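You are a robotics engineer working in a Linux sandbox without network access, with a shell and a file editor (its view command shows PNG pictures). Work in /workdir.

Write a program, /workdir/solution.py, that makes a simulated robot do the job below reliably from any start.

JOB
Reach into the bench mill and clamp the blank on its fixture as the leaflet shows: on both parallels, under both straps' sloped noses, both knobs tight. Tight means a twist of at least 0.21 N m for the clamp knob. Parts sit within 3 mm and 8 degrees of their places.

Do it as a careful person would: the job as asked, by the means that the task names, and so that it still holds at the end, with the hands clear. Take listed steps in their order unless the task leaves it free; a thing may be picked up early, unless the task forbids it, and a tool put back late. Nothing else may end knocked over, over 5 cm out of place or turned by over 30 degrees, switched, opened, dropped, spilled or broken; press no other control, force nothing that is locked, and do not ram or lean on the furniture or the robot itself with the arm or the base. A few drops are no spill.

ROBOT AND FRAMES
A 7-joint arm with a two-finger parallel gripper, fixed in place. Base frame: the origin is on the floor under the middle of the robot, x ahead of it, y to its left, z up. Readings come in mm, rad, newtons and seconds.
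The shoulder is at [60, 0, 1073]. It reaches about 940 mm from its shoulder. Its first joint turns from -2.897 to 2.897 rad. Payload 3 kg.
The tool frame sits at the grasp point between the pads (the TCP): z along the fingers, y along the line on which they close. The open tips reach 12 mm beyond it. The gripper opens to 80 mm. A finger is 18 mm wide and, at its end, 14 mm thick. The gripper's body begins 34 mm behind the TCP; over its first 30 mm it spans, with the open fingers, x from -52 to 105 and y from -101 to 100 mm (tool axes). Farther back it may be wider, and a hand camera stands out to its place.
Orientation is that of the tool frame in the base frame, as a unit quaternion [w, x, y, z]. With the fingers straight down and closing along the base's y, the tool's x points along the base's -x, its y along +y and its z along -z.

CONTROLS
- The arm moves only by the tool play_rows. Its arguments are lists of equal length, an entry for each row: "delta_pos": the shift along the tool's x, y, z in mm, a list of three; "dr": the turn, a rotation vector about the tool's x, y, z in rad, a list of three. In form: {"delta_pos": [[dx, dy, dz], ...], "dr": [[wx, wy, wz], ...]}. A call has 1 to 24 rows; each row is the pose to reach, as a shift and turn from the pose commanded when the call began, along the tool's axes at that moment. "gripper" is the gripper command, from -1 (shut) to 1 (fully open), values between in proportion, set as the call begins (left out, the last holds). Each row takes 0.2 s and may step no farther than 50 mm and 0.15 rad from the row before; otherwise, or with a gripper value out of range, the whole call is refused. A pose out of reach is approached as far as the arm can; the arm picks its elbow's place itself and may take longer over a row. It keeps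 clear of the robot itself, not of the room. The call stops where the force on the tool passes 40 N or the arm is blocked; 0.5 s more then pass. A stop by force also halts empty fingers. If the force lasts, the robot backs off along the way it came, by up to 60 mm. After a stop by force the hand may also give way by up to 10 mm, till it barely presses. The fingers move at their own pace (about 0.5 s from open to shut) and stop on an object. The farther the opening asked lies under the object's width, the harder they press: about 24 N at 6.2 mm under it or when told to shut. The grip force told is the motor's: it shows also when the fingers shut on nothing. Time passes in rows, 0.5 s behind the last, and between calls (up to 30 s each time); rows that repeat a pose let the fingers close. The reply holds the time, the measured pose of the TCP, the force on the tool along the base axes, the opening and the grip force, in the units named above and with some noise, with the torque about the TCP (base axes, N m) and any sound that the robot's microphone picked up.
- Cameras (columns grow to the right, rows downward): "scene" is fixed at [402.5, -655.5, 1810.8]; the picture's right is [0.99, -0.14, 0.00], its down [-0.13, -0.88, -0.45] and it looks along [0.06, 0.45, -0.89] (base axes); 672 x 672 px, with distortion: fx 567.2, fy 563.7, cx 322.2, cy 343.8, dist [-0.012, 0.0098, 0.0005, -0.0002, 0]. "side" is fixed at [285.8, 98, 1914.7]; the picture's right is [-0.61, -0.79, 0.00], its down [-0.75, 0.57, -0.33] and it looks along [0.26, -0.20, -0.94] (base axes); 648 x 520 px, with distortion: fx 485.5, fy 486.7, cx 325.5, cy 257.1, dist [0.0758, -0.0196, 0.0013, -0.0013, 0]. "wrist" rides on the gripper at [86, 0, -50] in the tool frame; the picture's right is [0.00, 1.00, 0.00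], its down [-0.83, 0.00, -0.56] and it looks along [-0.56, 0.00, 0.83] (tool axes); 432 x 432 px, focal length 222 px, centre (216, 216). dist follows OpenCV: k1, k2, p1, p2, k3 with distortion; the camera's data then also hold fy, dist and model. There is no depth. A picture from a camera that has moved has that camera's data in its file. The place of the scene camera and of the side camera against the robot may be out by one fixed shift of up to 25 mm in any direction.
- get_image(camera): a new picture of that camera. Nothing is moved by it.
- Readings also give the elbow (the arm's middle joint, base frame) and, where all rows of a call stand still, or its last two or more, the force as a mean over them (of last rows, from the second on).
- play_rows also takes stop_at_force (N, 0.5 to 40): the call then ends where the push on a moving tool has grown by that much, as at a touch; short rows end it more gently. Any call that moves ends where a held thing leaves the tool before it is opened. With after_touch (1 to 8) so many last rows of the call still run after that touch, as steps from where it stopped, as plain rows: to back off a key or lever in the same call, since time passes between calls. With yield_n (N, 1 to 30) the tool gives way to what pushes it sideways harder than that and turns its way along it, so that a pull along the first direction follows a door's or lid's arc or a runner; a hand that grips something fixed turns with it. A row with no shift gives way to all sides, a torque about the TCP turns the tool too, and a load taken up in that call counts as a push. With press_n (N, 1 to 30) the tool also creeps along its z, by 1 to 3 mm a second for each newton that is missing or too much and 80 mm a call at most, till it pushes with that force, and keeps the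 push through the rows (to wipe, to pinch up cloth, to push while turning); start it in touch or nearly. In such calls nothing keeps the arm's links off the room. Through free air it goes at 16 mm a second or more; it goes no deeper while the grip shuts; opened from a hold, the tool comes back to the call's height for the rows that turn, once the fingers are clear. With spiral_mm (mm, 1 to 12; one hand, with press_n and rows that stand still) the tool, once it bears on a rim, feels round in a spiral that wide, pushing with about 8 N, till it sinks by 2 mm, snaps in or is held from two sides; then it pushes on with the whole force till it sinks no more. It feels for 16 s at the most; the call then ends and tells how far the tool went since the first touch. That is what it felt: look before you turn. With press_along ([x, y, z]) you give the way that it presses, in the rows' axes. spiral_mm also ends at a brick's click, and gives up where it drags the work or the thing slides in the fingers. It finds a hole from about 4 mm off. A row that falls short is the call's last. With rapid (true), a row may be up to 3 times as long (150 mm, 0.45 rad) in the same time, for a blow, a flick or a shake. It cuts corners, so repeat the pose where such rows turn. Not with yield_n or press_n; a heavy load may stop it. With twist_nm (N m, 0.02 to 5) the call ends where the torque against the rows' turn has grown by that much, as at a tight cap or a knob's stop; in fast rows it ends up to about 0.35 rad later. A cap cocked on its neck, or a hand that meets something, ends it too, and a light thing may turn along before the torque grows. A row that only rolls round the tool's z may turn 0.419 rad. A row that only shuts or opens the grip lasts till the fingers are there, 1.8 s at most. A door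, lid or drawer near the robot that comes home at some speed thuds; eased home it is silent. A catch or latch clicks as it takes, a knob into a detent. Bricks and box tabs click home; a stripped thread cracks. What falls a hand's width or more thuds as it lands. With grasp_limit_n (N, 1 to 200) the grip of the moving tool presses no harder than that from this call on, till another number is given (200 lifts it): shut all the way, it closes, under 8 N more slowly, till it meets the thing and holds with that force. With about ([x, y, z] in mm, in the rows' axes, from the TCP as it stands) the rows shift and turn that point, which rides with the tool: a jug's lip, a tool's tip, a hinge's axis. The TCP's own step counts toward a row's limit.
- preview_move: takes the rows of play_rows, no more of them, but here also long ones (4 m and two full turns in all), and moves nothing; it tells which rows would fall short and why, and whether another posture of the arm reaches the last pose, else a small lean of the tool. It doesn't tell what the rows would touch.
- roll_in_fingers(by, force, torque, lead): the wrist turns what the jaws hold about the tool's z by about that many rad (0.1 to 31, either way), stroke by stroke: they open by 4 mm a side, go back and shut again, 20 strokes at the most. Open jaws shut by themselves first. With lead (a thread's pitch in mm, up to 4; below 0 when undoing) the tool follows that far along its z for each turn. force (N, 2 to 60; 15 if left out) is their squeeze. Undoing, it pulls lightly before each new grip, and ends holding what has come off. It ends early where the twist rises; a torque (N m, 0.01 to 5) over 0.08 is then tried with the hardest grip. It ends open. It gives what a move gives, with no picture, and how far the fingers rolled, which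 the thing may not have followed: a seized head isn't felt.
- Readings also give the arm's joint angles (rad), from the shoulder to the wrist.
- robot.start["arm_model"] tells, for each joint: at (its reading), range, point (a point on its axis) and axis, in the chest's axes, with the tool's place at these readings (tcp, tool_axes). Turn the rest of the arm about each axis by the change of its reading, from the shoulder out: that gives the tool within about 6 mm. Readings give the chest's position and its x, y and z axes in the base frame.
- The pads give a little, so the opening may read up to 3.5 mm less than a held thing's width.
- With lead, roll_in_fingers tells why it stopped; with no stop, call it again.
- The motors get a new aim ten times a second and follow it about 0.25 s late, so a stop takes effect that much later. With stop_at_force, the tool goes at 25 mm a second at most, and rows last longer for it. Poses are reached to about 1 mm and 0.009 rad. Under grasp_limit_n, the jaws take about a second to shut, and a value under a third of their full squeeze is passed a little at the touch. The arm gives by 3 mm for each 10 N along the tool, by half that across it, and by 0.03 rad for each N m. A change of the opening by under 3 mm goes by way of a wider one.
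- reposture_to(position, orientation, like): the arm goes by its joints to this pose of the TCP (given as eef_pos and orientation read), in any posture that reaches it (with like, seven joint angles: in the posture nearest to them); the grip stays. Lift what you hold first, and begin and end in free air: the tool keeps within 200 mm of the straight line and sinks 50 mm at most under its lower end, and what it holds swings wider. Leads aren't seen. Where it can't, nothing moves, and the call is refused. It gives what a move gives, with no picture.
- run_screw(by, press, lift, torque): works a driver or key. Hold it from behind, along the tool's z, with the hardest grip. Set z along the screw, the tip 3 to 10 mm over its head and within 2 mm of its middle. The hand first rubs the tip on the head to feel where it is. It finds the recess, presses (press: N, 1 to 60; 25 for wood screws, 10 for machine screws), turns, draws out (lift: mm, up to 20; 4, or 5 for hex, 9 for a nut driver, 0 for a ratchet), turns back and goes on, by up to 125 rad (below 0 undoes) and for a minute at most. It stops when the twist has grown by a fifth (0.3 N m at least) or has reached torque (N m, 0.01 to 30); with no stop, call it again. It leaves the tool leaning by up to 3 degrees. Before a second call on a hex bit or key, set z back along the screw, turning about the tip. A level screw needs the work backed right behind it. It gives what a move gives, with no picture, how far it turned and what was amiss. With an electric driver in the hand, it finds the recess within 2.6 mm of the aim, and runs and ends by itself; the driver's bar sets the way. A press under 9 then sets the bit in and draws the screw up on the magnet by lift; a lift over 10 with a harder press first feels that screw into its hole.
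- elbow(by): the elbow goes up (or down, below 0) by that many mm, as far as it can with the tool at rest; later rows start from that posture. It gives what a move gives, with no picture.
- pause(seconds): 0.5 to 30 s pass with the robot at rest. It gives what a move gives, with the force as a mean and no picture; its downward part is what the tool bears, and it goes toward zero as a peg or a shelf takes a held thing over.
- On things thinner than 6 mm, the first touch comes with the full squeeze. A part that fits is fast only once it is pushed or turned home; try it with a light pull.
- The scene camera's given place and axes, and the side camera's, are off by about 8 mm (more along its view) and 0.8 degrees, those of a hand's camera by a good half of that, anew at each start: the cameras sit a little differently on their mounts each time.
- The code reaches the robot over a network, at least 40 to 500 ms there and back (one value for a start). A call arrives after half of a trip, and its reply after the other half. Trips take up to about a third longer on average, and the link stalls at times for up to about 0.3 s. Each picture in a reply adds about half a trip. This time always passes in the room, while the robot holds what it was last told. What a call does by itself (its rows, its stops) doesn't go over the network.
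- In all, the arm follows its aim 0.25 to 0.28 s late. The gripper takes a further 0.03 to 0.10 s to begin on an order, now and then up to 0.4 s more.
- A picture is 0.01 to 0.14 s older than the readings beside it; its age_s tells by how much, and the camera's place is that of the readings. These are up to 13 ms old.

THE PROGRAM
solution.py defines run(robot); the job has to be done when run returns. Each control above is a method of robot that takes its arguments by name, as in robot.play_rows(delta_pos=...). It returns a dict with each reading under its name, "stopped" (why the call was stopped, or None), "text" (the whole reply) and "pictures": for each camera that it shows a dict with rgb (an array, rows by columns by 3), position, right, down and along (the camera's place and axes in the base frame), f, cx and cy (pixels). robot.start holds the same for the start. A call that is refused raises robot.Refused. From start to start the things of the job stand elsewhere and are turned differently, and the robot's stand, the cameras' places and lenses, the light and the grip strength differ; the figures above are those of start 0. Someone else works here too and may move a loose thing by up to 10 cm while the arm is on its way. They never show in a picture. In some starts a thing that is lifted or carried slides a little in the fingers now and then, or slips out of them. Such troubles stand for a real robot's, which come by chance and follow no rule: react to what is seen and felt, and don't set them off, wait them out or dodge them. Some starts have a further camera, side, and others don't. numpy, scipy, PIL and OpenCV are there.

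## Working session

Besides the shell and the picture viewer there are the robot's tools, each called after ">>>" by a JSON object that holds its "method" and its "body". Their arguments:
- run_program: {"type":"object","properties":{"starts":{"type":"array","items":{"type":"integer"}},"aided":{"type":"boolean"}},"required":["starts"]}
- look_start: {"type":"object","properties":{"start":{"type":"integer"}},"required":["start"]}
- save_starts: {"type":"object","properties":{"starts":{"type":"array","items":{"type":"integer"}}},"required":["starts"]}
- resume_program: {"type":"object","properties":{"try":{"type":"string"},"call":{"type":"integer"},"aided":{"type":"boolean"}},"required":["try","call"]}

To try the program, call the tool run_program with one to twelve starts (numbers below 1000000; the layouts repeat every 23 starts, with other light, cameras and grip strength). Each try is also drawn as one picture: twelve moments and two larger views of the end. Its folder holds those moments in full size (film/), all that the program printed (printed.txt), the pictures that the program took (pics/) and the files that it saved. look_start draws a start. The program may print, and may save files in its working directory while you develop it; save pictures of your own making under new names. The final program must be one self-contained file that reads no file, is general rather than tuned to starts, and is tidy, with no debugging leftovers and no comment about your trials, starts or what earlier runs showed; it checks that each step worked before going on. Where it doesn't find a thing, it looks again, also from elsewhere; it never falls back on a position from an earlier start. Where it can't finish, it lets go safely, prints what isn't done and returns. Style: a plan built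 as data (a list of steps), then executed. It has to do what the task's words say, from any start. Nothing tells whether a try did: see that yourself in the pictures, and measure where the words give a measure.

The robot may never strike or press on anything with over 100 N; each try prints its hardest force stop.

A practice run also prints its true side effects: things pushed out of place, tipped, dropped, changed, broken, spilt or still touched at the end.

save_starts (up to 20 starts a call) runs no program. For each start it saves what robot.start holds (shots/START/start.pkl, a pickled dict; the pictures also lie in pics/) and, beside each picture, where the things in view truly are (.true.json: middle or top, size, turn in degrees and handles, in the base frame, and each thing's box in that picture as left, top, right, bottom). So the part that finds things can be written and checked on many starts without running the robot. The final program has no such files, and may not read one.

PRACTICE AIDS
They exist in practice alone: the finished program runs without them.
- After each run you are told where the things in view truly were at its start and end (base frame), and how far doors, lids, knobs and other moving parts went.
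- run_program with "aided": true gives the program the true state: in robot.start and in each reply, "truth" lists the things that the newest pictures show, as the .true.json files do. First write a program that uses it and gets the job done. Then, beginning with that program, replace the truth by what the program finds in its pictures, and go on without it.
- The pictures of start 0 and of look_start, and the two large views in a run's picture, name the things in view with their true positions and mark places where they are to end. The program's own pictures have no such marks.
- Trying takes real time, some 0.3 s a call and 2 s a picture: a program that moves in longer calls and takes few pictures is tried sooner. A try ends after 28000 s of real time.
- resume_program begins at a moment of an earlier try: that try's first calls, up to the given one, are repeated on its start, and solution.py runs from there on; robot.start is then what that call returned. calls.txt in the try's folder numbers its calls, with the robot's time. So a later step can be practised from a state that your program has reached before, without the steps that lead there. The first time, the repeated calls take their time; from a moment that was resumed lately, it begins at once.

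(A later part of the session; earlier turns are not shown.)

```bash
cd /workdir; cat src/i_job.py src/e_arm.py
```

```text
# ------------------------------------------------------------------------------------ handling the parts

ENGAGEMENT = {PARALLEL: (40, 7), BLANK: (25, 10), STRAP: (32, 20), KNOB: (18, 6)}
SEATED = 2.5
MOVES_PER_SEAT = 12
DRAG_FORCE = 8.0
THREAD_PITCH, TIGHT = 1.25, 0.3
STROKE_FROM, STROKE_TO, MOST_STROKES = -2.2, 0.8, 20


def describe(frame):
    return f"{frame[:3, 3].round(1)} {np.degrees(turn_of(frame)).round(1)}"


class Job(Sight):
    """Takes the parts from the bench to their seats."""

    def __init__(self, robot):
        super().__init__(robot)
        self.held, self.tried, self.taken_places = np.eye(4), [], []

    def go(self, tool, pace=25.0):
        if not self.arm.line(self.mill @ tool, pace):
            raise Trouble(f"the arm was stopped ({self.arm.reply['stopped']})")

    def next_move(self, kind):
        """The best move that the arm can get to and that has not come to nothing twice."""
        for move in self.moves(self.lying(kind), self.free_seats(kind), self.loose + self.seated + self.taken_places):
            repeats = sum(np.all(np.less(apart(move.tool, tool), (4, 0.1))) for tool in self.tried)
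            if repeats < 2 and self.route(self.mill @ move.away(move.tool), opening=move.grasp.openings):
                self.tried.append(move.tool)
                return move
        return None

    def approach(self, move):
        """Hover over the part and look at it. Tells whether the move still fits."""
        self.arm.grip(move.grasp.openings)
        self.travel(self.mill @ move.away(move.tool))
        part = self.find_again(move.part)
        if part is None:
            print("   not there")
            return False
        print("   refined", describe(inverse(move.part.frame) @ part.frame), round(part.share, 2))
        if move.way == "drag":
            move.goal = shifted(part.frame, move.goal[:3, 3] - move.part.centre)
        move.part = part
        return np.isfinite(self.tightness(move.tool[None], move.grasp.openings, self.others(part), move.away, move.slack + 1)[0])

    def hold(self, kind, held):
        """Note the held part's pose in the tool's frame."""
        self.held, self.load = held, apply(held, kind.points)

    def take(self, move):
        """Close the fingers on the part. Tells whether they hold it."""
        arm, part, grasp = self.arm, move.part, move.grasp
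        self.go(move.away(move.tool, 35))
        if arm.feel(self.mill @ move.tool, 4):
            self.go(raised(self.hand, 1))
        if apart(self.hand, move.tool)[0] < 4.5:
            held = inverse(self.hand) @ part.frame
            held[1, 3] = inverse(grasp.holds)[1, 3]
            arm.grip(0)
            print("   gripped", arm.opening, arm.reply["grasp_force"])
            if abs(arm.opening - grasp.widths + 1) < 3.5:
                self.loose.remove(part)
                self.hold(part.kind, held)
                arm.held_width, self.t0 = arm.opening, arm.reply["t"]
                return True
            arm.grip(grasp.openings)
        self.go(move.away(move.tool))
        self.look_again(part)
        return False

    def bring(self, kind, goal, height):
        """Carry the held part to a height above its goal, and see there how it sits in the fingers."""
        self.travel(self.mill @ raised(goal @ inverse(self.held), height))
        held, share = fit_held(self.arm.look(), kind, self.held)
        print("   brought", self.arm.opening, describe(inverse(self.held) @ held), round(share, 2))
        self.hold(kind, held)

    def height_over(self, goal):
        return (self.hand @ self.held - goal)[2, 3]

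    def lower(self, goal, approach, engagement, beyond):
        """Lower the held part toward its goal, up to a touch."""
        arm, tool = self.arm, goal @ inverse(self.held)
        self.go(raised(tool, approach), 15)
        if not arm.feel(self.mill @ raised(tool, engagement + 3), 5):
            arm.feel(self.mill @ raised(tool, -beyond), 1.5)
        print("   lowered", describe(inverse(goal) @ self.hand @ self.held), arm.reply["wrist_force"])

    def let_go(self, opening):
        self.load = np.empty((0, 3))
        self.arm.grip(min(opening, 80))

    def put_down(self, move, goal):
        part = Part(move.part.kind, goal)
        self.bring(part.kind, goal, 45)
        self.lower(goal, 18, 0, 16)
        if goal is move.goal and self.height_over(goal) > 9:
            self.taken_places.append(part)
            self.go(raised(self.hand, 30), 12)
            raise Trouble("something lies where it was to go")
        self.let_go(move.grasp.openings)
        self.loose.append(part)
        self.go(way_out(part)(self.hand))
        self.look_again(part)

    def carry(self, move):
        if self.take(move):
            self.go(move.away(self.hand), 12)
            self.put_down(move, move.goal)

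    def drag(self, move):
        arm, part, tool = self.arm, move.part, move.tool
        self.go(move.away(tool, 20))
        self.go(raised(tool, 6))
        if arm.feel(self.mill @ raised(tool, -5), 1.5, 2):
            print("   touched", describe(inverse(tool) @ self.hand))
            shift = self.mill[:3, :3] @ (move.goal[:3, 3] - part.centre)
            count = int(np.linalg.norm(shift) / 6) + 2
            start = self.hand
            for rows in np.array_split(np.arange(count), count // 12 + 1):
                path = [shifted(arm.aim, shift * step / count) for step in np.r_[0, 0, rows - rows[0] + 1, len(rows)]]
                if arm.press(path, DRAG_FORCE)["stopped"] or (start - self.hand)[2, 3] > 13:
                    break
                print("   dragged", (self.hand - start)[:3, 3].round(1), arm.reply["wrist_force"])
            part.frame, part.range = shifted(part.frame, (self.hand - start)[:3, 3] * (1, 1, 0)), np.inf
        self.go(raised(self.hand, 8))
        self.go(move.away(self.hand, HOVER - 8))
        self.look_again(part)

    def insert(self, kind, seat):
        """Lower the held part into its seat, feeling for the way in."""
        approach, engagement = ENGAGEMENT[kind]
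        for _ in range(3):
            self.bring(kind, seat, approach + 8)
            self.lower(seat, approach, engagement, 4)
            if kind is not KNOB and self.height_over(seat) > SEATED:
                self.arm.press([self.arm.aim] * 3, 10, spiral_mm=3)
                print("   spiral", describe(inverse(seat) @ self.hand @ self.held), self.arm.reply["wrist_force"])
            if self.height_over(seat) < (engagement + 5 if kind is KNOB else SEATED):
                return
            self.go(raised(self.hand, approach + 8 - self.height_over(seat)), 12)
        raise Trouble(f"the {kind.name} does not go in")

    def wound_back(self, tool):
        """The tool's pose, rolled to where the last joint has room for a stroke."""
        return tool @ about(Z, STROKE_FROM - self.chain.solve(self.mill @ tool)[0][0, 6])

    def tighten(self):
        """Run the knob in the fingers down its stud, stroke by stroke. Tells whether it came tight."""
        arm, start, rolled = self.arm, self.wound_back(self.hand), 0.0
        arm.held_width, self.load = 0.0, np.empty((0, 3))
        for _ in range(MOST_STROKES):
            stroke = max(STROKE_TO - arm.joints[6], 0.1)
            reply = arm.note(arm.robot.roll_in_fingers(by=stroke, force=20, torque=TIGHT, lead=THREAD_PITCH))
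            arm.aim, rolled = arm.tool, rolled + stroke
            print("   rolled", self.hand[:3, 3].round(1), arm.opening, arm.joints.round(1), reply["wrist_force"], reply["t"])
            if reply["stopped"]:
                return "rose to the torque" in reply["stopped"]
            arm.roll(STROKE_FROM - arm.joints[6])
            self.go(raised(start, -THREAD_PITCH * rolled / (2 * np.pi)))
        return False

    def seat(self, move):
        part = Part(move.part.kind, move.goal)
        if not self.take(move):
            return
        if not on_stud(move.part, move.goal):
            self.go(move.away(self.hand), 12)
            if part.kind is KNOB:
                part.frame = part.twin_nearest(self.wound_back(move.goal @ inverse(self.held)) @ self.held)
            self.insert(part.kind, part.frame)
        fast = part.kind is not KNOB or self.tighten()
        self.let_go(max(move.grasp.widths + 2 * LETTING_GO, self.arm.opening))
        self.go(raised(self.hand))
        self.inspect(part, [self.arm.look()], may_be_seated=fast)

    def attempt(self, move):
        """Make a move; where it is stopped with the part in the fingers, put that back."""
        try:
            if self.approach(move):
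                getattr(self, move.way)(move)
        except Trouble as trouble:
            print(f"a move with a {move.part.kind.name} was given up: {trouble}")
            if len(self.load):
                self.put_down(move, move.part.frame)

    def install(self, kind):
        """Put the parts of a kind in their seats."""
        second_looks = 2
        for _ in range(MOVES_PER_SEAT * len(SEATS[kind])):
            if self.missing(kind):
                self.search(kind)
            if not self.free_seats(kind):
                return
            move = self.next_move(kind)
            if move is None and not second_looks:
                raise Trouble(f"no {kind.name} can be reached" if self.lying(kind) else f"a {kind.name} is not to be found")
            if move is None:
                self.loose, second_looks = [part for part in self.loose if part.kind is not kind], second_looks - 1
                continue
            print(move.way, kind.name, move.part.centre.round(), move.goal[:3, 3].round(), round(move.cost), "w", move.grasp.widths, "t", self.arm.reply["t"])
            try:
                self.attempt(move)
            except Lost:
                print("   LOST", kind.name, "after", round(self.arm.reply["t"] - self.t0, 1), "at", self.hand[:3, 3].round())
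                print(f"a {kind.name} slipped out of the fingers")
                self.let_go(move.grasp.openings)
                self.arm.line(self.mill @ raised(self.hand, np.clip(20 - self.hand[2, 3], 0, 20)))
                self.observe(self.arm.look())
        if self.free_seats(kind):
            raise Trouble(f"a {kind.name} could not be seated")

    def withdraw(self):
        """Set down what the fingers may still hold, and take the hand away from the fixture."""
        arm = self.arm
        if len(self.load):
            arm.held_width = 0.0
            arm.feel(shifted(arm.aim, (BENCH - self.hand[2, 3]) * Z), 5)
            self.let_go(arm.opening + 2 * LETTING_GO)
            arm.line(raised(arm.aim, 50))
        if self.first_views:
            self.travel(self.first_views[0].tool)


PLAN = [("the fixture found", Job.find_fixture),
        ("the parts looked for", Job.survey),
        ("both parallels in their pockets", Job.install, PARALLEL),
        ("the blank on the parallels", Job.install, BLANK),
        ("both straps on their studs, noses on the blank", Job.install, STRAP),
        ("both knobs tight", Job.install, KNOB),
        ("the hand clear", Job.withdraw)]


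def run(robot):
    job = Job(robot)
    for index, (name, action, *arguments) in enumerate(PLAN):
        try:
            action(job, *arguments)
        except (Trouble, robot.Refused) as trouble:
            with contextlib.suppress(Trouble, robot.Refused):
                job.withdraw()
            print(f"stopped: {trouble}; not done: {'; '.join(step[0] for step in PLAN[index:-1])}")
            return
        print(f"done: {name}")
# -------------------------------------------------------------------------------------------- the arm

STRETCHED_ELBOW = 0.5
JOINT_ROOM = 0.06
TURN_PACE, ROLL_PACE = 0.125, 0.25


class Chain:
    """The arm's kinematics, for many postures at once."""

    def __init__(self, start):
        model, chest = start["arm_model"], np.array(start["chest position"], float)
        self.at, self.limits = np.array(model["at"]), np.array(model["range"])
        self.limits[3, 0] = STRETCHED_ELBOW
        self.points, self.axes = np.array(model["point"]) + chest, unit(np.array(model["axis"]))
        self.tool = pose(model["tcp"] + chest, Rotation.from_matrix(np.transpose(model["tool_axes"])).as_rotvec())

    def forward(self, postures):
        """The tool's poses, and a point on and the direction of each joint's axis."""
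        frame, points, axes = np.tile(np.eye(4), (len(postures), 1, 1)), [], []
        for point, axis, angle in zip(self.points, self.axes, (postures - self.at).T):
            points.append(frame[:, :3, :3] @ point + frame[:, :3, 3])
            axes.append(frame[:, :3, :3] @ axis)
            frame[:, :3, :3] = frame[:, :3, :3] @ Rotation.from_rotvec(angle[:, None] * axis).as_matrix()
            frame[:, :3, 3] = points[-1] - frame[:, :3, :3] @ point
        return frame @ self.tool, np.stack(points, 1), np.stack(axes, 1)

    def misses(self, postures, goals):
        """How far the tool is from each goal, and how fast each joint changes that."""
        tool, points, axes = self.forward(postures)
        turn = Rotation.from_matrix(goals[:, :3, :3] @ tool[:, :3, :3].transpose(0, 2, 1)).as_rotvec()
        rates = np.concatenate([np.cross(axes, tool[:, None, :3, 3] - points) / 300, axes], 2)
        return np.hstack([(goals - tool)[:, :3, 3] / 300, turn]), rates

    def bearing(self, positions):
        return np.arctan2(*(positions[..., :2] - self.points[0, :2]).T[::-1])

    def solve(self, goals):
        """Postures with the elbow up for these poses, and the room (rad) to the nearest joint limit.

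        For a pose out of reach the room is well below 0.
        """
        goals = np.array(goals).reshape(-1, 4, 4)
        heading = np.arctan2(-goals[:, 0, 1], goals[:, 1, 1])
        middle, free = self.limits[6].mean(), [0, 1, 3, 4, 5, 6]
        postures = np.tile([0, 0.4, 0, 1.7, 0, 1.0, 0], (len(goals), 1))
        postures[:, 0] = self.bearing(goals[:, :3, 3])
        postures[:, 6] = (postures[:, 0] - heading - middle + np.pi) % (2 * np.pi) - np.pi + middle
        for _ in range(18):
            error, rates = self.misses(postures, goals)
            if abs(error).max() < 1e-4:
                break
            rates = rates[:, free]
            step = np.linalg.solve(rates @ rates.transpose(0, 2, 1) + 1e-3 * np.eye(6), rates @ error[..., None])
            postures[:, free] += np.clip(step[..., 0], -0.3, 0.3)
            postures[:, 3] = np.maximum(postures[:, 3], STRETCHED_ELBOW)
        room = np.minimum(postures - self.limits[:, 0], self.limits[:, 1] - postures).min(1)
        error = abs(error).max(1)
        return postures, np.where(error < 1e-3, room, -0.07 - error)

    def track(self, posture, path):
        """The postures of an arm that follows a path of the tool with the least motion of its joints."""
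        found = []
        for goal in path:
            (error,), (rates,) = self.misses(posture[None], goal[None])
            step = np.linalg.pinv(rates.T) @ error
            free = (posture + step > self.limits[:, 0]) & (posture + step < self.limits[:, 1])
            posture = posture + np.linalg.pinv(rates.T * free, 0.01) @ error
            found.append(posture)
        return np.array(found)


HAND_BODY = np.vstack([box_points((-21, 21), (-101, 101), (-36, -36), 7),
                       box_points((-23, 23), (-102, 102), (-46, -58), 16),
                       box_points((-31, 31), (-103, 103), (-70, -105), 25),
                       box_points((-30, 30), (-100, 100), (-125, -165), 40),
                       box_points((-52, -32), (-26, 26), (-46, -104), 13),
                       apply(CAMERA_IN_TOOL, box_points((-14, 14), (-12, 12), (-24, -6), 7)),
                       np.linspace((35, 0, -85), (78, 0, -58), 6)])
FINGER = np.vstack([box_points((-9, 9), (0, 14), (-8, 12), 5), box_points((-10, 10), (7, 26), (-36, -20), 8)])
BENCH_TOP = box((-220, 450), (-760, 760), (BENCH - 30, BENCH))
MILL_BODY = [box((-150, 400), (-210, 210), (BENCH, -50)),
             box((-150, -134), (-210, 210), (BENCH, -20)),
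             box((180, 400), (-200, 200), (-60, 372)),
             solid(extruded([(185, 372), (240, 810), (400, 810), (400, 372)], (-213, 213))),
             *both_sides(extruded([(-135, -60), (-135, -20), (190, 372), (400, 372), (400, -60)], (194, 210)),
                         bevels=lattice([-0.544], (-0.707, 0.707), [0.451])),
             *both_sides(extruded([(103, 240), (123, 240), (195, 565), (220, 565)], (175, 195)))]
FIXTURE_BODY = [box((-80, 80), (-150, 150), (-60, -16)),
                box((-55, 55), (-115, 115), (-20, 0)),
                *both_sides(lattice((-4, 4), (STUD_Y - 4, STUD_Y + 4), (0, STUD_TOP))),
                *both_sides(lattice((-17, 17), (78, 95), (0, 47))),
                *both_sides(lattice((-4, 4), (41, 49), (0, 28))),
                *both_sides(lattice((25, 33), (24, 32), (0, 28))),
                *both_sides(lattice((-33, -25), (24, 32), (0, 28)))]
BACK_OF_BENCH = solid(lattice((330, 600), [-210], (BENCH, 100)).tolist() + lattice((240, 600), [-760], (BENCH, 100)).tolist())
ROOM_FOR_LEAFLET = solid(apply(mill_pose([185, 230, BENCH, 0.45]), LEAFLET_BODY * (1, 1.3, 1)))


def hand_points(opening):
    finger = FINGER + opening / 2 * Y
    return np.vstack([HAND_BODY, finger, finger * (1, -1, 1)])


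def gaps(frames, points, solids, enough=10.0):
    """How far points that ride with a frame stay from the solids (up to `enough`), for each of its poses."""
    frames = np.reshape(frames, (-1, 4, 4))
    found = np.full(len(frames), float(enough))
    bounds = apply_each(frames, lattice(*zip(points.min(0), points.max(0))))
    for planes in solids:
        near = np.flatnonzero((bounds @ planes[:, :3].T + planes[:, 3]).min(1).max(1) < found)
        for some in np.array_split(near, len(near) // 8 + 1) if len(near) else ():
            local = planes @ frames[some]
            found[some] = np.minimum(found[some], (local[..., :3] @ points.T + local[..., 3:]).max(1).min(1))
    return found


def arm_gaps(chain, mill, postures, solids):
    """How far the wrist and forearm stay from the solids (mill's frame), for each posture."""
    tool, points, axes = chain.forward(postures)
    elbow, wrist, side = points[:, 3], points[:, 5], axes[:, 5]
    balls = [(tool[:, :3, 3] - back * tool[:, :3, 2], 48) for back in (135, 170, 205, 245)]
    balls += [(wrist + share * (elbow - wrist), 58) for share in (0, 0.5, 0.7, 0.9)]
    balls += [(wrist + share * (elbow - wrist) + out * side, 52) for share, out in ((0, 80), (0.15, 75), (0.33, 55))]
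    return np.min([distance(apply(inverse(mill), centre), solids) - radius for centre, radius in balls], 0)


class Arm:
    """Moves the robot to poses in the base frame and keeps its latest readings."""

    def __init__(self, robot):
        self.robot, self.chain = robot, Chain(robot.start)
        self.mount, self.aim, self.held_width = np.zeros(6), np.eye(4), 0.0
        self.gains = white_balance(robot.start["pictures"]["wrist"])
        self.note(robot.start)
        self.aim = self.tool

    def note(self, reply):
        w, *vector = reply["orientation"]
        self.tool = pose(reply["eef_pos"], Rotation.from_quat([*vector, w]).as_rotvec())
        self.reply, self.opening, self.joints = reply, reply["width"], np.array(reply["joint angles"])
        gap, angle = apart(self.aim, self.tool)
        if "lies on the row's line" in (reply["stopped"] or "") and angle < 0.02:
            self.aim = shifted(self.aim, self.tool[:3, 3] - self.aim[:3, 3])
        elif reply["stopped"] or gap > 4 or angle > 0.025:
            self.aim = self.tool
        if self.held_width and (self.opening < self.held_width - 5 or "left the tool" in (reply["stopped"] or "")):
            raise Lost
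        return reply

    def as_picture(self, camera, data):
        if camera != "wrist":
            return Picture(data)
        return Picture(data, self.tool[:3, 3], self.mount, self.opening, self.gains)

    def look(self, camera="wrist"):
        return self.as_picture(camera, self.robot.get_image(camera=camera)["pictures"][camera])

    def rows(self, poses, **options):
        steps = [inverse(self.aim) @ goal for goal in poses]
        self.aim = poses[-1]
        return self.note(self.robot.play_rows(delta_pos=[step[:3, 3].tolist() for step in steps],
                                              dr=[turn_of(step).tolist() for step in steps], **options))

    def follow(self, path, **options):
        """Pass through these poses, one a row, and come to rest. Tells whether nothing stopped the move."""
        path = np.array([*path, path[-1]])
        return not any(self.rows(rows, **options)["stopped"] for rows in np.array_split(path, (len(path) + 23) // 24))

    def line(self, goal, pace=25.0, **options):
        """Move straight to goal by `pace` mm a row."""
        step = inverse(self.aim) @ goal
        count = int(np.max(np.divide(apart(self.aim, goal), (pace, TURN_PACE)))) + 1
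        return self.follow(self.aim @ shares_of(step, np.arange(1, count + 1) / count), **options)

    def roll(self, angle):
        """Turn about the tool's own axis."""
        return self.follow(self.aim @ about(Z, np.linspace(0, angle, int(abs(angle) / ROLL_PACE) + 2)[1:]))

    def swing(self, first, second, pace=40.0):
        """Take the way that the tool takes as the joints go evenly from one posture to another."""
        rough = self.chain.forward(np.linspace(first, second, 21))[0]
        count = int(20 * np.max(np.divide([apart(*pair) for pair in zip(rough, rough[1:])], (pace, TURN_PACE)))) + 1
        path = self.chain.forward(np.linspace(first, second, count + 1))[0]
        return self.follow((path @ shares_of(inverse(path[0]) @ self.aim, np.linspace(1, 0, count + 1)))[1:])

    def settle(self, posture):
        """Bring the elbow back to where a posture has it; the tool ends where it is."""
        *vector, w = Rotation.from_matrix(self.aim[:3, :3]).as_quat().tolist()
        with contextlib.suppress(self.robot.Refused):
            self.note(self.robot.reposture_to(position=self.aim[:3, 3].tolist(), orientation=[w, *vector], like=posture.tolist()))

    def feel(self, goal, pace, force=4.0):
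        """Move slowly toward goal, up to a touch. Tells whether something was touched."""
        return not self.line(goal, pace, stop_at_force=force)

    def press(self, path, force, **options):
        """Follow these poses while pressing downward."""
        reply = self.rows(path, press_n=force, press_along=(-Z @ self.aim[:3, :3]).tolist(), **options)
        self.aim = self.tool
        return reply

    def grip(self, opening, **options):
        self.held_width = 0.0
        self.rows([self.aim] * 3, gripper=float(np.clip(opening / 40 - 1, -1, 1)), **options)
```

```bash
cd /workdir; cat src/b_camera.py src/c_mill.py
```

```text
# ------------------------------------------------------------------------------------------- pictures

CAMERA_IN_TOOL = pose((86.2, 0, -50.2), -0.5974 * Y) @ pose(turn=QUARTER * Z)
MOUNT_SPREAD = np.array([5, 5, 5, 0.01, 0.01, 0.01])
FINGER_ROW = 275
FINGER_OUTLINE = np.vstack([lattice((-10, 10), (0.3, 15), (-10, 13)), lattice((-12, 12), (6, 30), [-40])])
PALM = box((-24, 24), (-110, 110), (-60, -32))


def white_balance(data):
    """The gains that make the open fingers, in the hand camera's lower corners, grey."""
    corners = np.asarray(data["rgb"], np.float32)[-45:, np.r_[-50:50], :3]
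    colour = np.median(corners, axis=(0, 1)) + 1
    return colour.mean() / colour


class Picture:
    """A picture with its camera. The hand camera's pose is the tool's, corrected by `mount`."""

    def __init__(self, data, tool_position=None, mount=None, opening=0.0, gains=1.0):
        self.rgb = np.asarray(data["rgb"], np.float32)[..., :3] * gains
        self.grey = cv2.GaussianBlur(self.rgb.mean(2), (0, 0), 0.6)
        colour = cv2.GaussianBlur(self.rgb, (0, 0), 0.8) + 4
        red, green, blue = np.moveaxis(colour / colour.mean(2, keepdims=True), 2, 0)
        self.greenness = green - (red + blue) / 2
        self.likeness = {"red": np.clip((red - 1.7 * green + 0.7 * blue - 0.15) / 0.25, 0, 1),
                         "blue": np.clip((blue - green - 0.1) / 0.17, 0, 1)}
        self.likeness["steel"] = np.clip((0.16 - self.greenness) / 0.11, 0, 1) * (1 - sum(self.likeness.values())).clip(0)
        self.focal = np.array([data["f"], data.get("fy", data["f"])], float)
        self.centre = np.array([data["cx"], data["cy"]], float)
        self.size = np.array(self.grey.shape[::-1])
        self.mount, self.opening, self.tensors = mount, opening, {}
        axes = Rotation.from_matrix(np.array([data["right"], data["down"], data["along"]], float).T)
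        self.given = pose(data["position"], axes.as_rotvec())
        if mount is not None:
            self.tool = self.given @ inverse(CAMERA_IN_TOOL)
            self.tool[:3, 3] = tool_position
            self.given = self.tool @ CAMERA_IN_TOOL

    def camera(self, mount=None):
        mount = self.mount if mount is None else mount
        return self.given if mount is None else self.given @ pose(mount[:3], mount[3:])

    def eye(self):
        return self.camera()[:3, 3]

    def project(self, points, mount=None):
        camera = self.camera(mount)
        seen = (points - camera[:3, 3]) @ camera[:3, :3]
        return self.focal * seen[..., :2] / np.maximum(seen[..., 2:], 1.0) + self.centre

    def on_level(self, pixels, height):
        """Where the rays through these pixels meet a level plane."""
        camera = self.camera()
        flat = (np.asarray(pixels, float) - self.centre) / self.focal
        rays = np.concatenate([flat, np.ones_like(flat[..., :1])], -1) @ camera[:3, :3].T
        return camera[:3, 3] + rays * (height - camera[2, 3]) / np.minimum(rays[..., 2:], -1e-3)

    def holds(self, pixels, border=3):
        return ((pixels > border) & (pixels < self.size - 1 - border)).all(-1)

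    def edge_tensor(self, blur):
        """For each pixel the products xx, xy and yy of the colours' relative slopes."""
        if blur not in self.tensors:
            y, x = np.gradient(np.log(cv2.GaussianBlur(self.rgb, (0, 0), blur) + 25), axis=(0, 1))
            self.tensors[blur] = blur * np.stack([(x * x).mean(2), (x * y).mean(2), (y * y).mean(2)], 2)
        return self.tensors[blur]

    def behind_fingers(self, points):
        if self.mount is None:
            return np.zeros(len(points), bool)
        local = inverse(self.tool)
        hand = both_sides(FINGER_OUTLINE + self.opening / 2 * Y) + [PALM]
        return hidden(apply(local, self.eye()), apply(local, points), hand)


def sample(image, pixels):
    return map_coordinates(image, [pixels[..., 1], pixels[..., 0]], order=1, mode="nearest")


def line_edge(start, end, bright, count):
    """Edge samples, one row each: the point, the edge's direction and the way to its brighter side."""
    start, end = np.asarray(start, float), np.asarray(end, float)
    share = (np.arange(count)[:, None] + 1) / (count + 1)
    return np.hstack([start + share * (end - start), np.tile([*unit(end - start), *bright], (count, 1))])


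def circle_edge(centre, radius, bright_outside, count):
    angle = np.arange(count) * 2 * np.pi / count
    out = np.c_[np.cos(angle), np.sin(angle), 0 * angle]
    return np.hstack([centre + radius * out, np.cross(Z, out), out if bright_outside else -out])


def edge_pixels(picture, frame, edges):
    """The samples in the picture: their pixels, and the directions across and along them."""
    at, ahead, aside = (picture.project(apply(frame, edges[:, :3] + 0.1 * step))
                        for step in (0, edges[:, 3:6], edges[:, 6:9]))
    along = unit(ahead - at)
    across = np.c_[-along[:, 1], along[:, 0]]
    return at, across * np.where(((aside - at) * across).sum(1, keepdims=True) < 0, -1, 1), along


def profiles(image, at, across, along, reach):
    """The image's slope across each sample, in half pixels from -reach to reach."""
    offsets = np.arange(-reach - 0.5, reach + 0.6, 0.5)
    line = at[:, None] + offsets[:, None] * across[:, None]
    value = np.mean([sample(image, line + side * along[:, None]) for side in (-0.7, 0, 0.7)], 0)
    return value[:, 2:] - value[:, :-2]


def steepest(slopes, floor):
    """The offset of each profile's peak in pixels, and whether it is a clear one."""
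    rows, middle = np.arange(len(slopes)), slopes.shape[1] // 2
    peak = np.clip(slopes.argmax(1), 1, slopes.shape[1] - 2)
    before, top, after = (slopes[rows, peak + step] for step in (-1, 0, 1))
    fine = np.clip((before - after) / (2 * np.minimum(before - 2 * top + after, -1e-6)), -1, 1)
    return (peak - middle + fine) / 2, (top >= before) & (top >= after) & (top > floor)


def robust_fit(misses, guess, prior, spread, scale, rounds=4):
    """Gauss-Newton with Cauchy weights. `misses` gives pixel errors; `spread` weighs the prior."""
    values = np.array(guess, float)
    for _ in range(rounds):
        miss = misses(values)
        slope = np.array([misses(values + step) - miss for step in np.diag(spread) * 1e-3]).T * 1e3
        weight = 1 / (1 + (miss / scale) ** 2)
        normal = slope.T @ (slope * weight[:, None]) + np.eye(len(values))
        values -= spread * np.linalg.solve(normal, slope.T @ (weight * miss) + (values - prior) / spread)
    return values


# --------------------------------------------------------------------------------- finding the fixture

HOUSING = solid(extruded([(-150, -90), (-150, -20), (-134, -20), (190, 372), (400, 372), (400, -90)], (-210, 210)))
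AROUND_MILL = np.vstack([lattice(range(-190, 200, 55), [-330, -245, 245, 330], [BENCH]),
                         lattice([-195, -165], range(-200, 201, 50), [BENCH])])
NOT_BENCH = np.vstack([lattice(range(-130, 390, 100), [-200, 200], [-90]),
                       lattice([-135], range(-200, 201, 50), [-90, -45]),
                       lattice([-250], range(-400, 401, 100), [BENCH]),
                       [[x, y, 1.2 * x + 128] for x in (-80, 0, 80, 160) for y in (-200, 200)]])
DARK_IN_MILL = np.vstack([lattice([-140], range(-200, 201, 50), [-40]),
                          lattice([-110, 110, 170], [-160, -45, 45, 160], [-55])])


def spread_out(places, points):
    """The points of the mill's frame in the base frame, for each place (x, y, z, yaw) of the mill."""
    cos, sin = np.cos(places[:, 3:]), np.sin(places[:, 3:])
    x, y, z = points.T
    return np.stack([cos * x - sin * y, sin * x + cos * y, z + 0 * cos], -1) + places[:, None, :3]


def mill_scorer(picture):
    """A function that rates places of the mill: green bench around it, none on it, and dark within."""
    green, bright = picture.greenness > 0.11, picture.grey
    level = np.median(bright[green]) if green.any() else 120
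    green &= bright > 0.35 * level
    green, dark = (cv2.GaussianBlur(mask.astype(np.float32), (0, 0), 4)
                   for mask in (green, (bright < 0.72 * level) & ~green))

    def look(places, points, image):
        pixels = picture.project(spread_out(places, points))
        inside = picture.holds(pixels, 0)
        pixels = np.where(inside[..., None], pixels + 0.5, 0).astype(int)
        return image[pixels[..., 1], pixels[..., 0]], inside

    def score(places):
        offset = picture.eye() - places[:, :3]
        cos, sin = np.cos(places[:, 3]), np.sin(places[:, 3])
        eyes = np.c_[cos * offset[:, 0] + sin * offset[:, 1], cos * offset[:, 1] - sin * offset[:, 0], offset[:, 2]]
        value, inside = look(places, AROUND_MILL, green)
        total = ((1.3 * value - 0.3) * (inside & ~behind(eyes, AROUND_MILL, HOUSING))).sum(1)
        value, inside = look(places, NOT_BENCH, green)
        total -= 2 * (value * inside).sum(1)
        value, inside = look(places, DARK_IN_MILL, dark)
        return total + ((1.3 * value - 0.3) * inside).sum(1)

    return score


def rough_mill_place(pictures):
    """The mill's place (x, y, z, yaw) to a few cm, or None where no place stands out."""
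    scorers = [mill_scorer(picture) for picture in pictures]

    def score(places):
        return np.concatenate([sum(scorer(some) for scorer in scorers)
                               for some in np.array_split(places, len(places) // 2000 + 1)])

    places = lattice(range(-600, 1000, 30), range(-990, 1000, 30), [BENCH_HEIGHT - BENCH],
                     np.radians(range(-70, 71, 5)))
    places = places[abs(np.hypot(places[:, 0], places[:, 1]) - 690) < 310]
    places[:, 3] += np.arctan2(places[:, 1], places[:, 0])
    scores = score(places)
    best = places[scores.argmax()]
    rival = scores[np.hypot(*(places - best)[:, :2].T) > 120].max()
    near = best + lattice(range(-40, 41, 5), range(-40, 41, 5), [0], np.radians(range(-6, 7)))
    scores = score(near)
    if scores.max() < max(20, 1.25 * rival):
        return None
    return np.average(near, axis=0, weights=np.exp(scores - scores.max()))


def fixture_edges(eye, fine):
    """The edges of the table and plate, and if `fine` of the pockets, pins and studs, seen from eye."""
    edges = []
    for out, side in ((X, Y), (-X, Y), (Y, X), (-Y, X)):
        count = 40 if side is Y else 20
        middle, half = out * (80, 150, 0) - 16 * Z, side * (80, 150, 0)
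        edges.append(line_edge(middle - half, middle + half, -out, count))
        middle, half = out * (55, 115, 0), side * (55, 115, 0)
        beyond = (eye - middle) @ out
        if not 0 < beyond < 0.2 * eye[2]:
            edges.append(line_edge(middle - half, middle + half, -out if beyond > 0 else out, count))
        for pocket in (POCKET_X * X, -POCKET_X * X) if fine else ():
            middle, half = pocket + out * (6.7, 38.8, 0), side * (6.7, 38.8, 0)
            if (middle - eye) @ out > 0.15 * eye[2]:
                edges.append(line_edge(middle - half, middle + half, out, 20 if side is Y else 5))
    if fine:
        pins = np.vstack([lattice([-28.7, 28.7], [-28, 28], [28]), lattice([0], [-44.7, 44.7], [28])])
        edges += [circle_edge(pin, 2.0, False, 10) for pin in pins]
        edges += [circle_edge(np.array([0, y, STUD_TOP]), 3.0, False, 16) for y in (-STUD_Y, STUD_Y)]
    return np.vstack(edges)


def mill_pose(place):
    return pose(place[:3], place[3] * Z)


def search_fixture(picture, place, span, yaw_span):
    """The place near a given one at which the outlines of the table and plate meet the most contrast."""
    edges = fixture_edges(apply(inverse(mill_pose(place)), picture.eye()), False)[::2]
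    across = edge_pixels(picture, mill_pose(place), edges)[1]
    grain = np.linalg.norm(picture.eye() - place[:3]) / picture.focal[0]
    soft = cv2.GaussianBlur(np.log(picture.grey + 20), (0, 0), 1.3)
    slope_y, slope_x = np.gradient(soft)
    steps = np.arange(-span, span + 1, 2 * grain)
    turns = np.arange(-yaw_span, yaw_span + 0.001, 0.015)
    best = []
    for rise, turn in itertools.product((-8, -4, 0, 4, 8), turns):
        places = place + lattice(steps, steps, [rise], [turn])
        pixels = picture.project(spread_out(places, edges[:, :3]))
        usable = picture.holds(pixels) & (pixels[..., 1] < FINGER_ROW)
        column, row = np.moveaxis(np.where(usable[..., None], pixels + 0.5, 0).astype(int), -1, 0)
        slope = slope_x[row, column] * across[:, 0] + slope_y[row, column] * across[:, 1]
        scores = (np.clip(slope, -0.02, 0.08) * usable).sum(1)
        best.append((scores.max(), places[scores.argmax()]))
    return max(best, key=lambda entry: entry[0])[1]


def match_fixture(picture, place, reach, fine):
    """Model points, the pixels where the picture shows them, their normals, and the share found."""
    frame = mill_pose(place)
    edges = fixture_edges(apply(inverse(frame), picture.eye()), fine)
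    at, across, along = edge_pixels(picture, frame, edges)
    offset, clear = steepest(profiles(picture.grey, at, across, along, reach), 2.0)
    usable = picture.holds(at) & (at[:, 1] < FINGER_ROW)
    keep = clear & usable
    share = (keep & (abs(offset) < 0.8)).sum() / max(usable.sum(), 60)
    return edges[keep, :3], (at + offset[:, None] * across)[keep], across[keep], share


def fit_fixture(pictures, places, mount):
    """Fit the mill's place and the hand camera's mount (changed in place) to all pictures at once.

    `places` are first guesses, one for each picture. Gives the place and each picture's share of
    edges that lie where the fit puts them.
    """
    place = places[-1]
    for stage, (reach, fine) in enumerate(((4, False), (3, False), (2, True), (1.5, True))):
        found = [match_fixture(picture, guess if stage == 0 else place, reach, fine)
                 for picture, guess in zip(pictures, places)]

        def misses(values):
            frame = mill_pose(values[6:])
            return np.concatenate([((picture.project(apply(frame, points), values[:6]) - pixels) * across).sum(1)
                                   for picture, (points, pixels, across, _) in zip(pictures, found)])

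        values = np.r_[mount, place]
        for scale in (6, 1.5) if stage == 0 else (0.4,):
            values = robust_fit(misses, values, np.r_[np.zeros(6), place], np.r_[MOUNT_SPREAD, 20, 20, 20, 0.1], scale)
        mount[:], place = values[:6], values[6:]
    return place, [match_fixture(picture, place, 2, True)[3] for picture in pictures]


LEAFLET_WIDTH, LEAFLET_SLOPE = 440.0, np.array([138, 0, 266])
LEAFLET_BODY = extruded([(-8, 0), (132, 272), (270, 0)], (-10, LEAFLET_WIDTH + 10))


def find_leaflet(picture, mill, otherwise):
    """The leaflet's stand as a solid in the mill's frame, if the picture shows it."""
    rim = [(0, y, 0) for y in range(10, 400, 25)] + [share * LEAFLET_SLOPE for share in (0.05, 0.1, 0.15, 0.2, 0.25)]
    inward = np.array([0.03 * LEAFLET_SLOPE] * 16 + [8 * Y] * 5)
    places = lattice(range(120, 300, 6), range(220, 400, 6), [BENCH], np.radians(range(0, 46, 2)))
    green = cv2.GaussianBlur((picture.greenness > 0.11).astype(np.float32), (0, 0), 1.5)
    inside, outside = (sample(green, picture.project(apply(mill, spread_out(places, rim + side * inward))))
                       for side in (1, -1))
    scores = (outside - inside).mean(1)
    return solid(apply(mill_pose(places[scores.argmax()]), LEAFLET_BODY)) if scores.max() > 0.5 else otherwise
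```

```bash
cd /workdir; cat tools/o.sh; cat tools/db.py; cat runs/021_start82/out.txt | cut -c1-170 | grep -n -A60 "both straps" | head -120
```

```text
#!/bin/bash
# o.sh run [from] [to]
f=/workdir/runs/$1/out.txt
sed -E "s/'stops so far[^']*',? ?//" $f | grep -v -E '^done|(play_rows|reposture_to) +\[\]|touch \[\]' | sed -n "${2:-1},${3:-999}p" | cut -c1-${4:-150}
import sys, glob, json, pickle, re, numpy as np
sys.path.insert(0,'/workdir/tools')
import sol
from sol import *
def rundir(s): return sorted(glob.glob(f'/workdir/runs/00[678]_start{s}'))[0]
def mill_of(s):
    t=open(rundir(s)+'/printed.txt').read()
    m=re.search(r'MILL (\[.*?\]) (\S+) (\[.*?\])',t)
    return pose(eval(m[1]),float(m[2])*Z), np.array(eval(m[3]))
EXTRA={2:[('clamp strap',[483,91,747],178)],15:[('clamp knob',[547,268,752],161)],17:[('clamp knob',[896,302,752],-122)],19:[('clamp knob',[643,418,752],20)]}
def truth(s):
    out={}
    for f in glob.glob(f'/workdir/shots/{s}/pics/*.true.json'):
        for t in json.load(open(f))['things']: out[(t['name'],tuple(t['centre']))]=(t['name'],t['centre'],t['yaw'])
    return sorted(list(out.values())+EXTRA.get(s,[]))
def pictures(path,mount):
    """wrist pictures of a logged run"""
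    log=pickle.load(open(path+'/log.pkl','rb')); out=[]; last=None
    for i,(name,kw,r) in enumerate(log):
        if not isinstance(r,dict): continue
        if 'eef_pos' in r: last=r
        if name=='get_image' and kw['camera']=='wrist':
            p=Picture(r['pictures']['wrist'],np.array(last['eef_pos']),mount,last['width'],white_balance(log[0][2]['pictures']['wrist'])); p.call=i; out.append(p)
    return out
def tri(obs,M):
    A=np.zeros((3,3));b=np.zeros(3)
    for p,px in obs:
        C=inverse(M)@p.camera(); d=C[:3,:3]@np.r_[(np.array(px)-p.centre)/p.focal,1]; d/=np.linalg.norm(d); N=np.eye(3)-np.outer(d,d); A+=N; b+=N@C[:3,3]
    return np.linalg.solve(A,b)
def run_mill(path):
    m=re.search(r'MILL (\[.*?\]) (\S+) (\[.*?\])',open(path+'/printed.txt').read())
    return pose(eval(m[1]),float(m[2])*Z), np.array(eval(m[3]))
def big(p,k=2): return cv2.resize(np.ascontiguousarray(p.rgb[...,::-1]).astype(np.uint8),None,fx=k,fy=k,interpolation=cv2.INTER_CUBIC)
def wire(im,p,pts,k=2,col=(0,255,255),closed=False):
    pts=np.asarray(pts,float)
    if closed: pts=np.vstack([pts,pts[:1]])
    for a,b in zip(pts[:-1],pts[1:]):
        L=np.linspace(a,b,30); C=p.camera(); L=L[(L-C[:3,3])@C[:3,2]>10]
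        if len(L)>1: cv2.polylines(im,[np.round(((p.project(L)+0.5)*k-0.5)*16).astype(np.int32)],False,col,1,cv2.LINE_AA,4)
np.set_printoptions(suppress=True,linewidth=200,precision=2)
class Dummy:
    class Refused(Exception): pass
    def __init__(self,start): self.start=start
def load(run): return pickle.load(open(f'/workdir/runs/{run}/log.pkl','rb'))
def restore(run,call=None,log=None):
    """the job as it stood just before this call"""
    import os
    log=log or load(run); call=len(log) if call is None else call
    j=Job(Dummy(log[0][2])); f=f'/workdir/runs/{run}/states.pkl'
    if os.path.exists(f):
        st=pickle.load(open(f,'rb'))[call]; P=lambda ps:[Part(KINDS[k],*r) for k,*r in ps]
        j.mill,j.leaflet,j.load,j.loose,j.seated=st['mill'],st['leaflet'],st['load'],P(st['loose']),P(st['seated']); j.arm.mount[:]=st['mount']
    else:
        m=re.search(r'fixture at \[(.*?)\], turned (\S+)',open(f'/workdir/runs/{run}/out.txt').read()); j.mill=pose([float(v) for v in m[1].split()],np.radians(float(m[2]))*Z)
        j.leaflet=pickle.load(open('/workdir/tools/leaflets.pkl','rb'))[int(run.split('start')[1])%23]
        j.log=log; ps=[pic_at(j,i) for i,l in enumerate(log) if l[0]=='get_image'][:7]; pl=np.r_[j.mill[:3,3],turn_of(j.mill)[2]]; fit_fixture(ps,[search_fixture(p,pl,14,.015) for p in ps],j.arm.mount)
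    j.arm.note([r for _,_,r in log[:call] if isinstance(r,dict) and 'eef_pos' in r][-1]); j.log=log
    return j
def pic_at(j,i):
    last=[r for _,_,r in j.log[:i] if isinstance(r,dict) and 'eef_pos' in r][-1]
    return Picture(j.log[i][2]['pictures']['wrist'],np.array(last['eef_pos']),j.arm.mount,last['width'],j.arm.gains)
def things(j,i,name=''):
    T=j.log[i][2]['truth']; T=T['things'] if isinstance(T,dict) else T
    return [(t['name'],apply(inverse(j.mill),t['centre']).round(1).tolist(),round(t['yaw']-np.degrees(turn_of(j.mill)[2])),t.get('tilt')) for t in T if name in t['name']]
def hp(T):
    h=np.arctan2(-T[0,1],T[1,1]); return f'{T[:3,3].round()} h{np.degrees(h):.0f} p{np.arcsin(T[:3,2]@direction(h)):.2f} r{np.arcsin(T[2,1]):.2f}'
def quat_pose(p,q): w,*v=q; return pose(p,Rotation.from_quat([*v,w]).as_rotvec())
def draw_part(im,p,kind,frame,k=2,col=(0,255,255),dots=True):
    e=kind.seen_edges(frame,p.eye(),False); pts=apply(frame,e[:,:3]); px=p.project(pts)[~p.behind_fingers(pts)]
    for x,y in (px+0.5)*k-0.5: cv2.circle(im,(int(round(x)),int(round(y))),1,col,-1)
70:done: both straps on their studs, noses on the blank
71-seat knob [ -70. -323.  -87.] [ 0. 62. 65.] 7 w 32.0 t 425.0
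72-   refined [-0.4  0.2  0. ] [-0.   0.   1.5] 0.77
73-   gripped 31.3 28.9
74-   brought 31.3 [-0.   0.   0.1] [0.1 0.  0. ] 0.7
75-   lowered [ 0.  -0.2  7.1] [ 0.3 -0.1 -0.1] [0.1, -0.2, -0.5]
76-   #253 roll_in_fingers  ['fingers rolled: 2.897', 'strokes: 2']
77-   rolled [-0.8 62.1 78.2] 48.5 [ 1.1  0.6 -0.1  1.6  0.1  0.9  0.7] [-0.8, 0.0, -0.1] 471.5
78-   #256 roll_in_fingers  ['fingers rolled: 2.827', 'strokes: 2']
79-   rolled [-0.6 61.9 77.7] 48.7 [ 1.   0.6  0.1  1.6 -0.   0.9  0.6] [0.2, -0.5, -0.5] 483.5
80-   #259 roll_in_fingers  ['fingers rolled: 2.758', 'strokes: 2']
81-   rolled [-1.1 62.6 77. ] 48.5 [ 0.9  0.6  0.1  1.6 -0.1  0.9  0.6] [-0.4, -0.1, -0.3] 496.1
82-   #262 roll_in_fingers  ['fingers rolled: 2.74', 'strokes: 2']
83-   rolled [-1.2 61.4 76.7] 48.5 [ 0.9  0.6  0.2  1.6 -0.1  0.9  0.6] [-0.4, -1.0, 0.1] 508.2
84-   #265 roll_in_fingers  ['fingers rolled: 2.74', 'strokes: 2']
85-   rolled [-1.  62.4 75.6] 48.5 [ 0.9  0.6  0.2  1.6 -0.1  0.9  0.6] [0.4, -0.3, -0.8] 520.2
86-   #268 roll_in_fingers  ['fingers rolled: 2.74', 'strokes: 2']
87-   rolled [-1.1 62.  74.8] 48.5 [ 0.9  0.6  0.2  1.6 -0.1  0.9  0.6] [0.3, 0.7, 0.3] 533.0
88-   #271 roll_in_fingers  ['fingers rolled: 2.723', 'strokes: 2']
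89-   rolled [-0.8 62.3 74.7] 48.5 [ 0.9  0.6  0.2  1.6 -0.1  0.9  0.6] [-0.3, 0.4, -0.4] 545.8
90-   #274 roll_in_fingers  ['fingers rolled: 2.723', 'strokes: 2']
91-   rolled [-1.1 62.1 74.8] 48.5 [ 0.9  0.6  0.2  1.6 -0.1  0.9  0.6] [-1.1, -0.8, 0.4] 558.2
92-   #277 roll_in_fingers  ['fingers rolled: 2.705', 'strokes: 2']
93-   rolled [-0.7 62.2 73.9] 48.5 [ 0.8  0.6  0.2  1.6 -0.1  0.9  0.6] [0.0, 0.1, -0.5] 570.6
94-   #280 roll_in_fingers  ['fingers rolled: 2.723', 'strokes: 2']
95-   rolled [-0.6 62.1 73.8] 48.6 [ 0.8  0.6  0.2  1.6 -0.1  0.9  0.6] [0.0, 0.1, 1.0] 583.0
96-   #283 roll_in_fingers  ['fingers rolled: 2.723', 'strokes: 2']
97-   rolled [-1.  62.2 72.4] 48.6 [ 0.8  0.6  0.2  1.6 -0.1  0.9  0.6] [0.9, 0.9, -0.2] 595.4
98-   #286 roll_in_fingers  ['fingers rolled: 2.723', 'strokes: 2']
99-   rolled [-0.7 61.9 71.5] 48.6 [ 0.8  0.6  0.2  1.6 -0.1  0.9  0.6] [0.0, 0.1, 0.4] 607.8
100-   #289 roll_in_fingers the twist at the wrist rose to the torque asked for ['fingers rolled: 1.484', 'strokes: 3']
101-   rolled [-0.1 62.2 72. ] 48.8 [ 0.6  0.7  0.5  1.6 -0.4  1.  -1.2] [-0.1, -0.1, -0.3] 627.3
102-   alikes [1.77, 1.78, 1.07, 1.05]
103-   seen [ 0.1 -0.1 -0.1] [ 0.2 -0.9  2.3] 0.78
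104-drag knob [  86. -226.  -87.] [ -52. -308.  -87.] 101 w 0.0 t 635.6
105-   refined [ 1.  -0.1  0. ] [-0.   0.  -3.7] 0.77
106-   touched [ 0.5 -0.6  0.6] [-0.1 -0.2 -0.1]
107-   dragged [-48.8 -28.1 -10.5] [-0.6, 4.3, 6.7]
108-   dragged [-92.6 -53.6 -11. ] [1.5, 5.1, 7.6]
109-   dragged [-137.7  -79.6  -11. ] [0.6, 4.0, 7.8]
110-drag knob [  72. -227.  -86.] [ -47. -300.  -86.] 70 w 0.0 t 671.1
111-   refined [0. 0. 0.] [-0.  0.  0.] 0.69
112-   touched [-1.9  0.3  0.8] [-0.3 -0.2 -0.2]
113-   dragged [-41.9 -26.3  -2.7] [-0.1, 2.0, 8.2]
114-carry knob [  39. -277.  -88.] [  40. -400.  -83.] 131 w 32.0 t 694.5
115-   refined [-0.   0.3 -0. ] [-0.   0.   2.7] 0.82
116-   gripped 31.5 28.7
117-   brought 31.5 [0.  0.1 0.7] [-1.1  0.5  0. ] 0.49
118-   lowered [-0.1  0.3  0.3] [ 0.1 -0.1  0.1] [0.3, -0.1, 1.6]
119-carry knob [  38. -400.  -84.] [  40. -400.  -84.] 109 w 32.0 t 722.2
120-   refined [ 0.  -0.4  0.8] [-6.7  0.  -0. ] 0.8
121-   gripped 30.9 28.7
122-   brought 30.9 [ 0.1 -0.  -0.7] [-0.  -0.2 -0. ] 0.59
123-   lowered [ 0.1 -0.3  0.4] [-0.  -0.2  0.2] [0.0, -0.1, 0.7]
124-carry knob [  41. -400.  -84.] [  40. -400.  -84.] 109 w 32.0 t 750.4
125-   refined [0.  0.2 0.3] [-0.1  0.  -0. ] 0.89
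126-   gripped 31.2 28.9
127-   brought 30.8 [ 1.5 -0.   0.2] [-0.  -1.4  0. ] 0.74
128-   lowered [-0.5  0.2 -0.3] [ 0.  -0.3  0.1] [-0.3, 0.1, -0.7]
129-carry knob [  40. -399.  -84.] [  40. -400.  -84.] 109 w 32.0 t 769.7
130-   refined [ 0.   0.  -0.3] [ 0.2  0.  -0. ] 0.89
```

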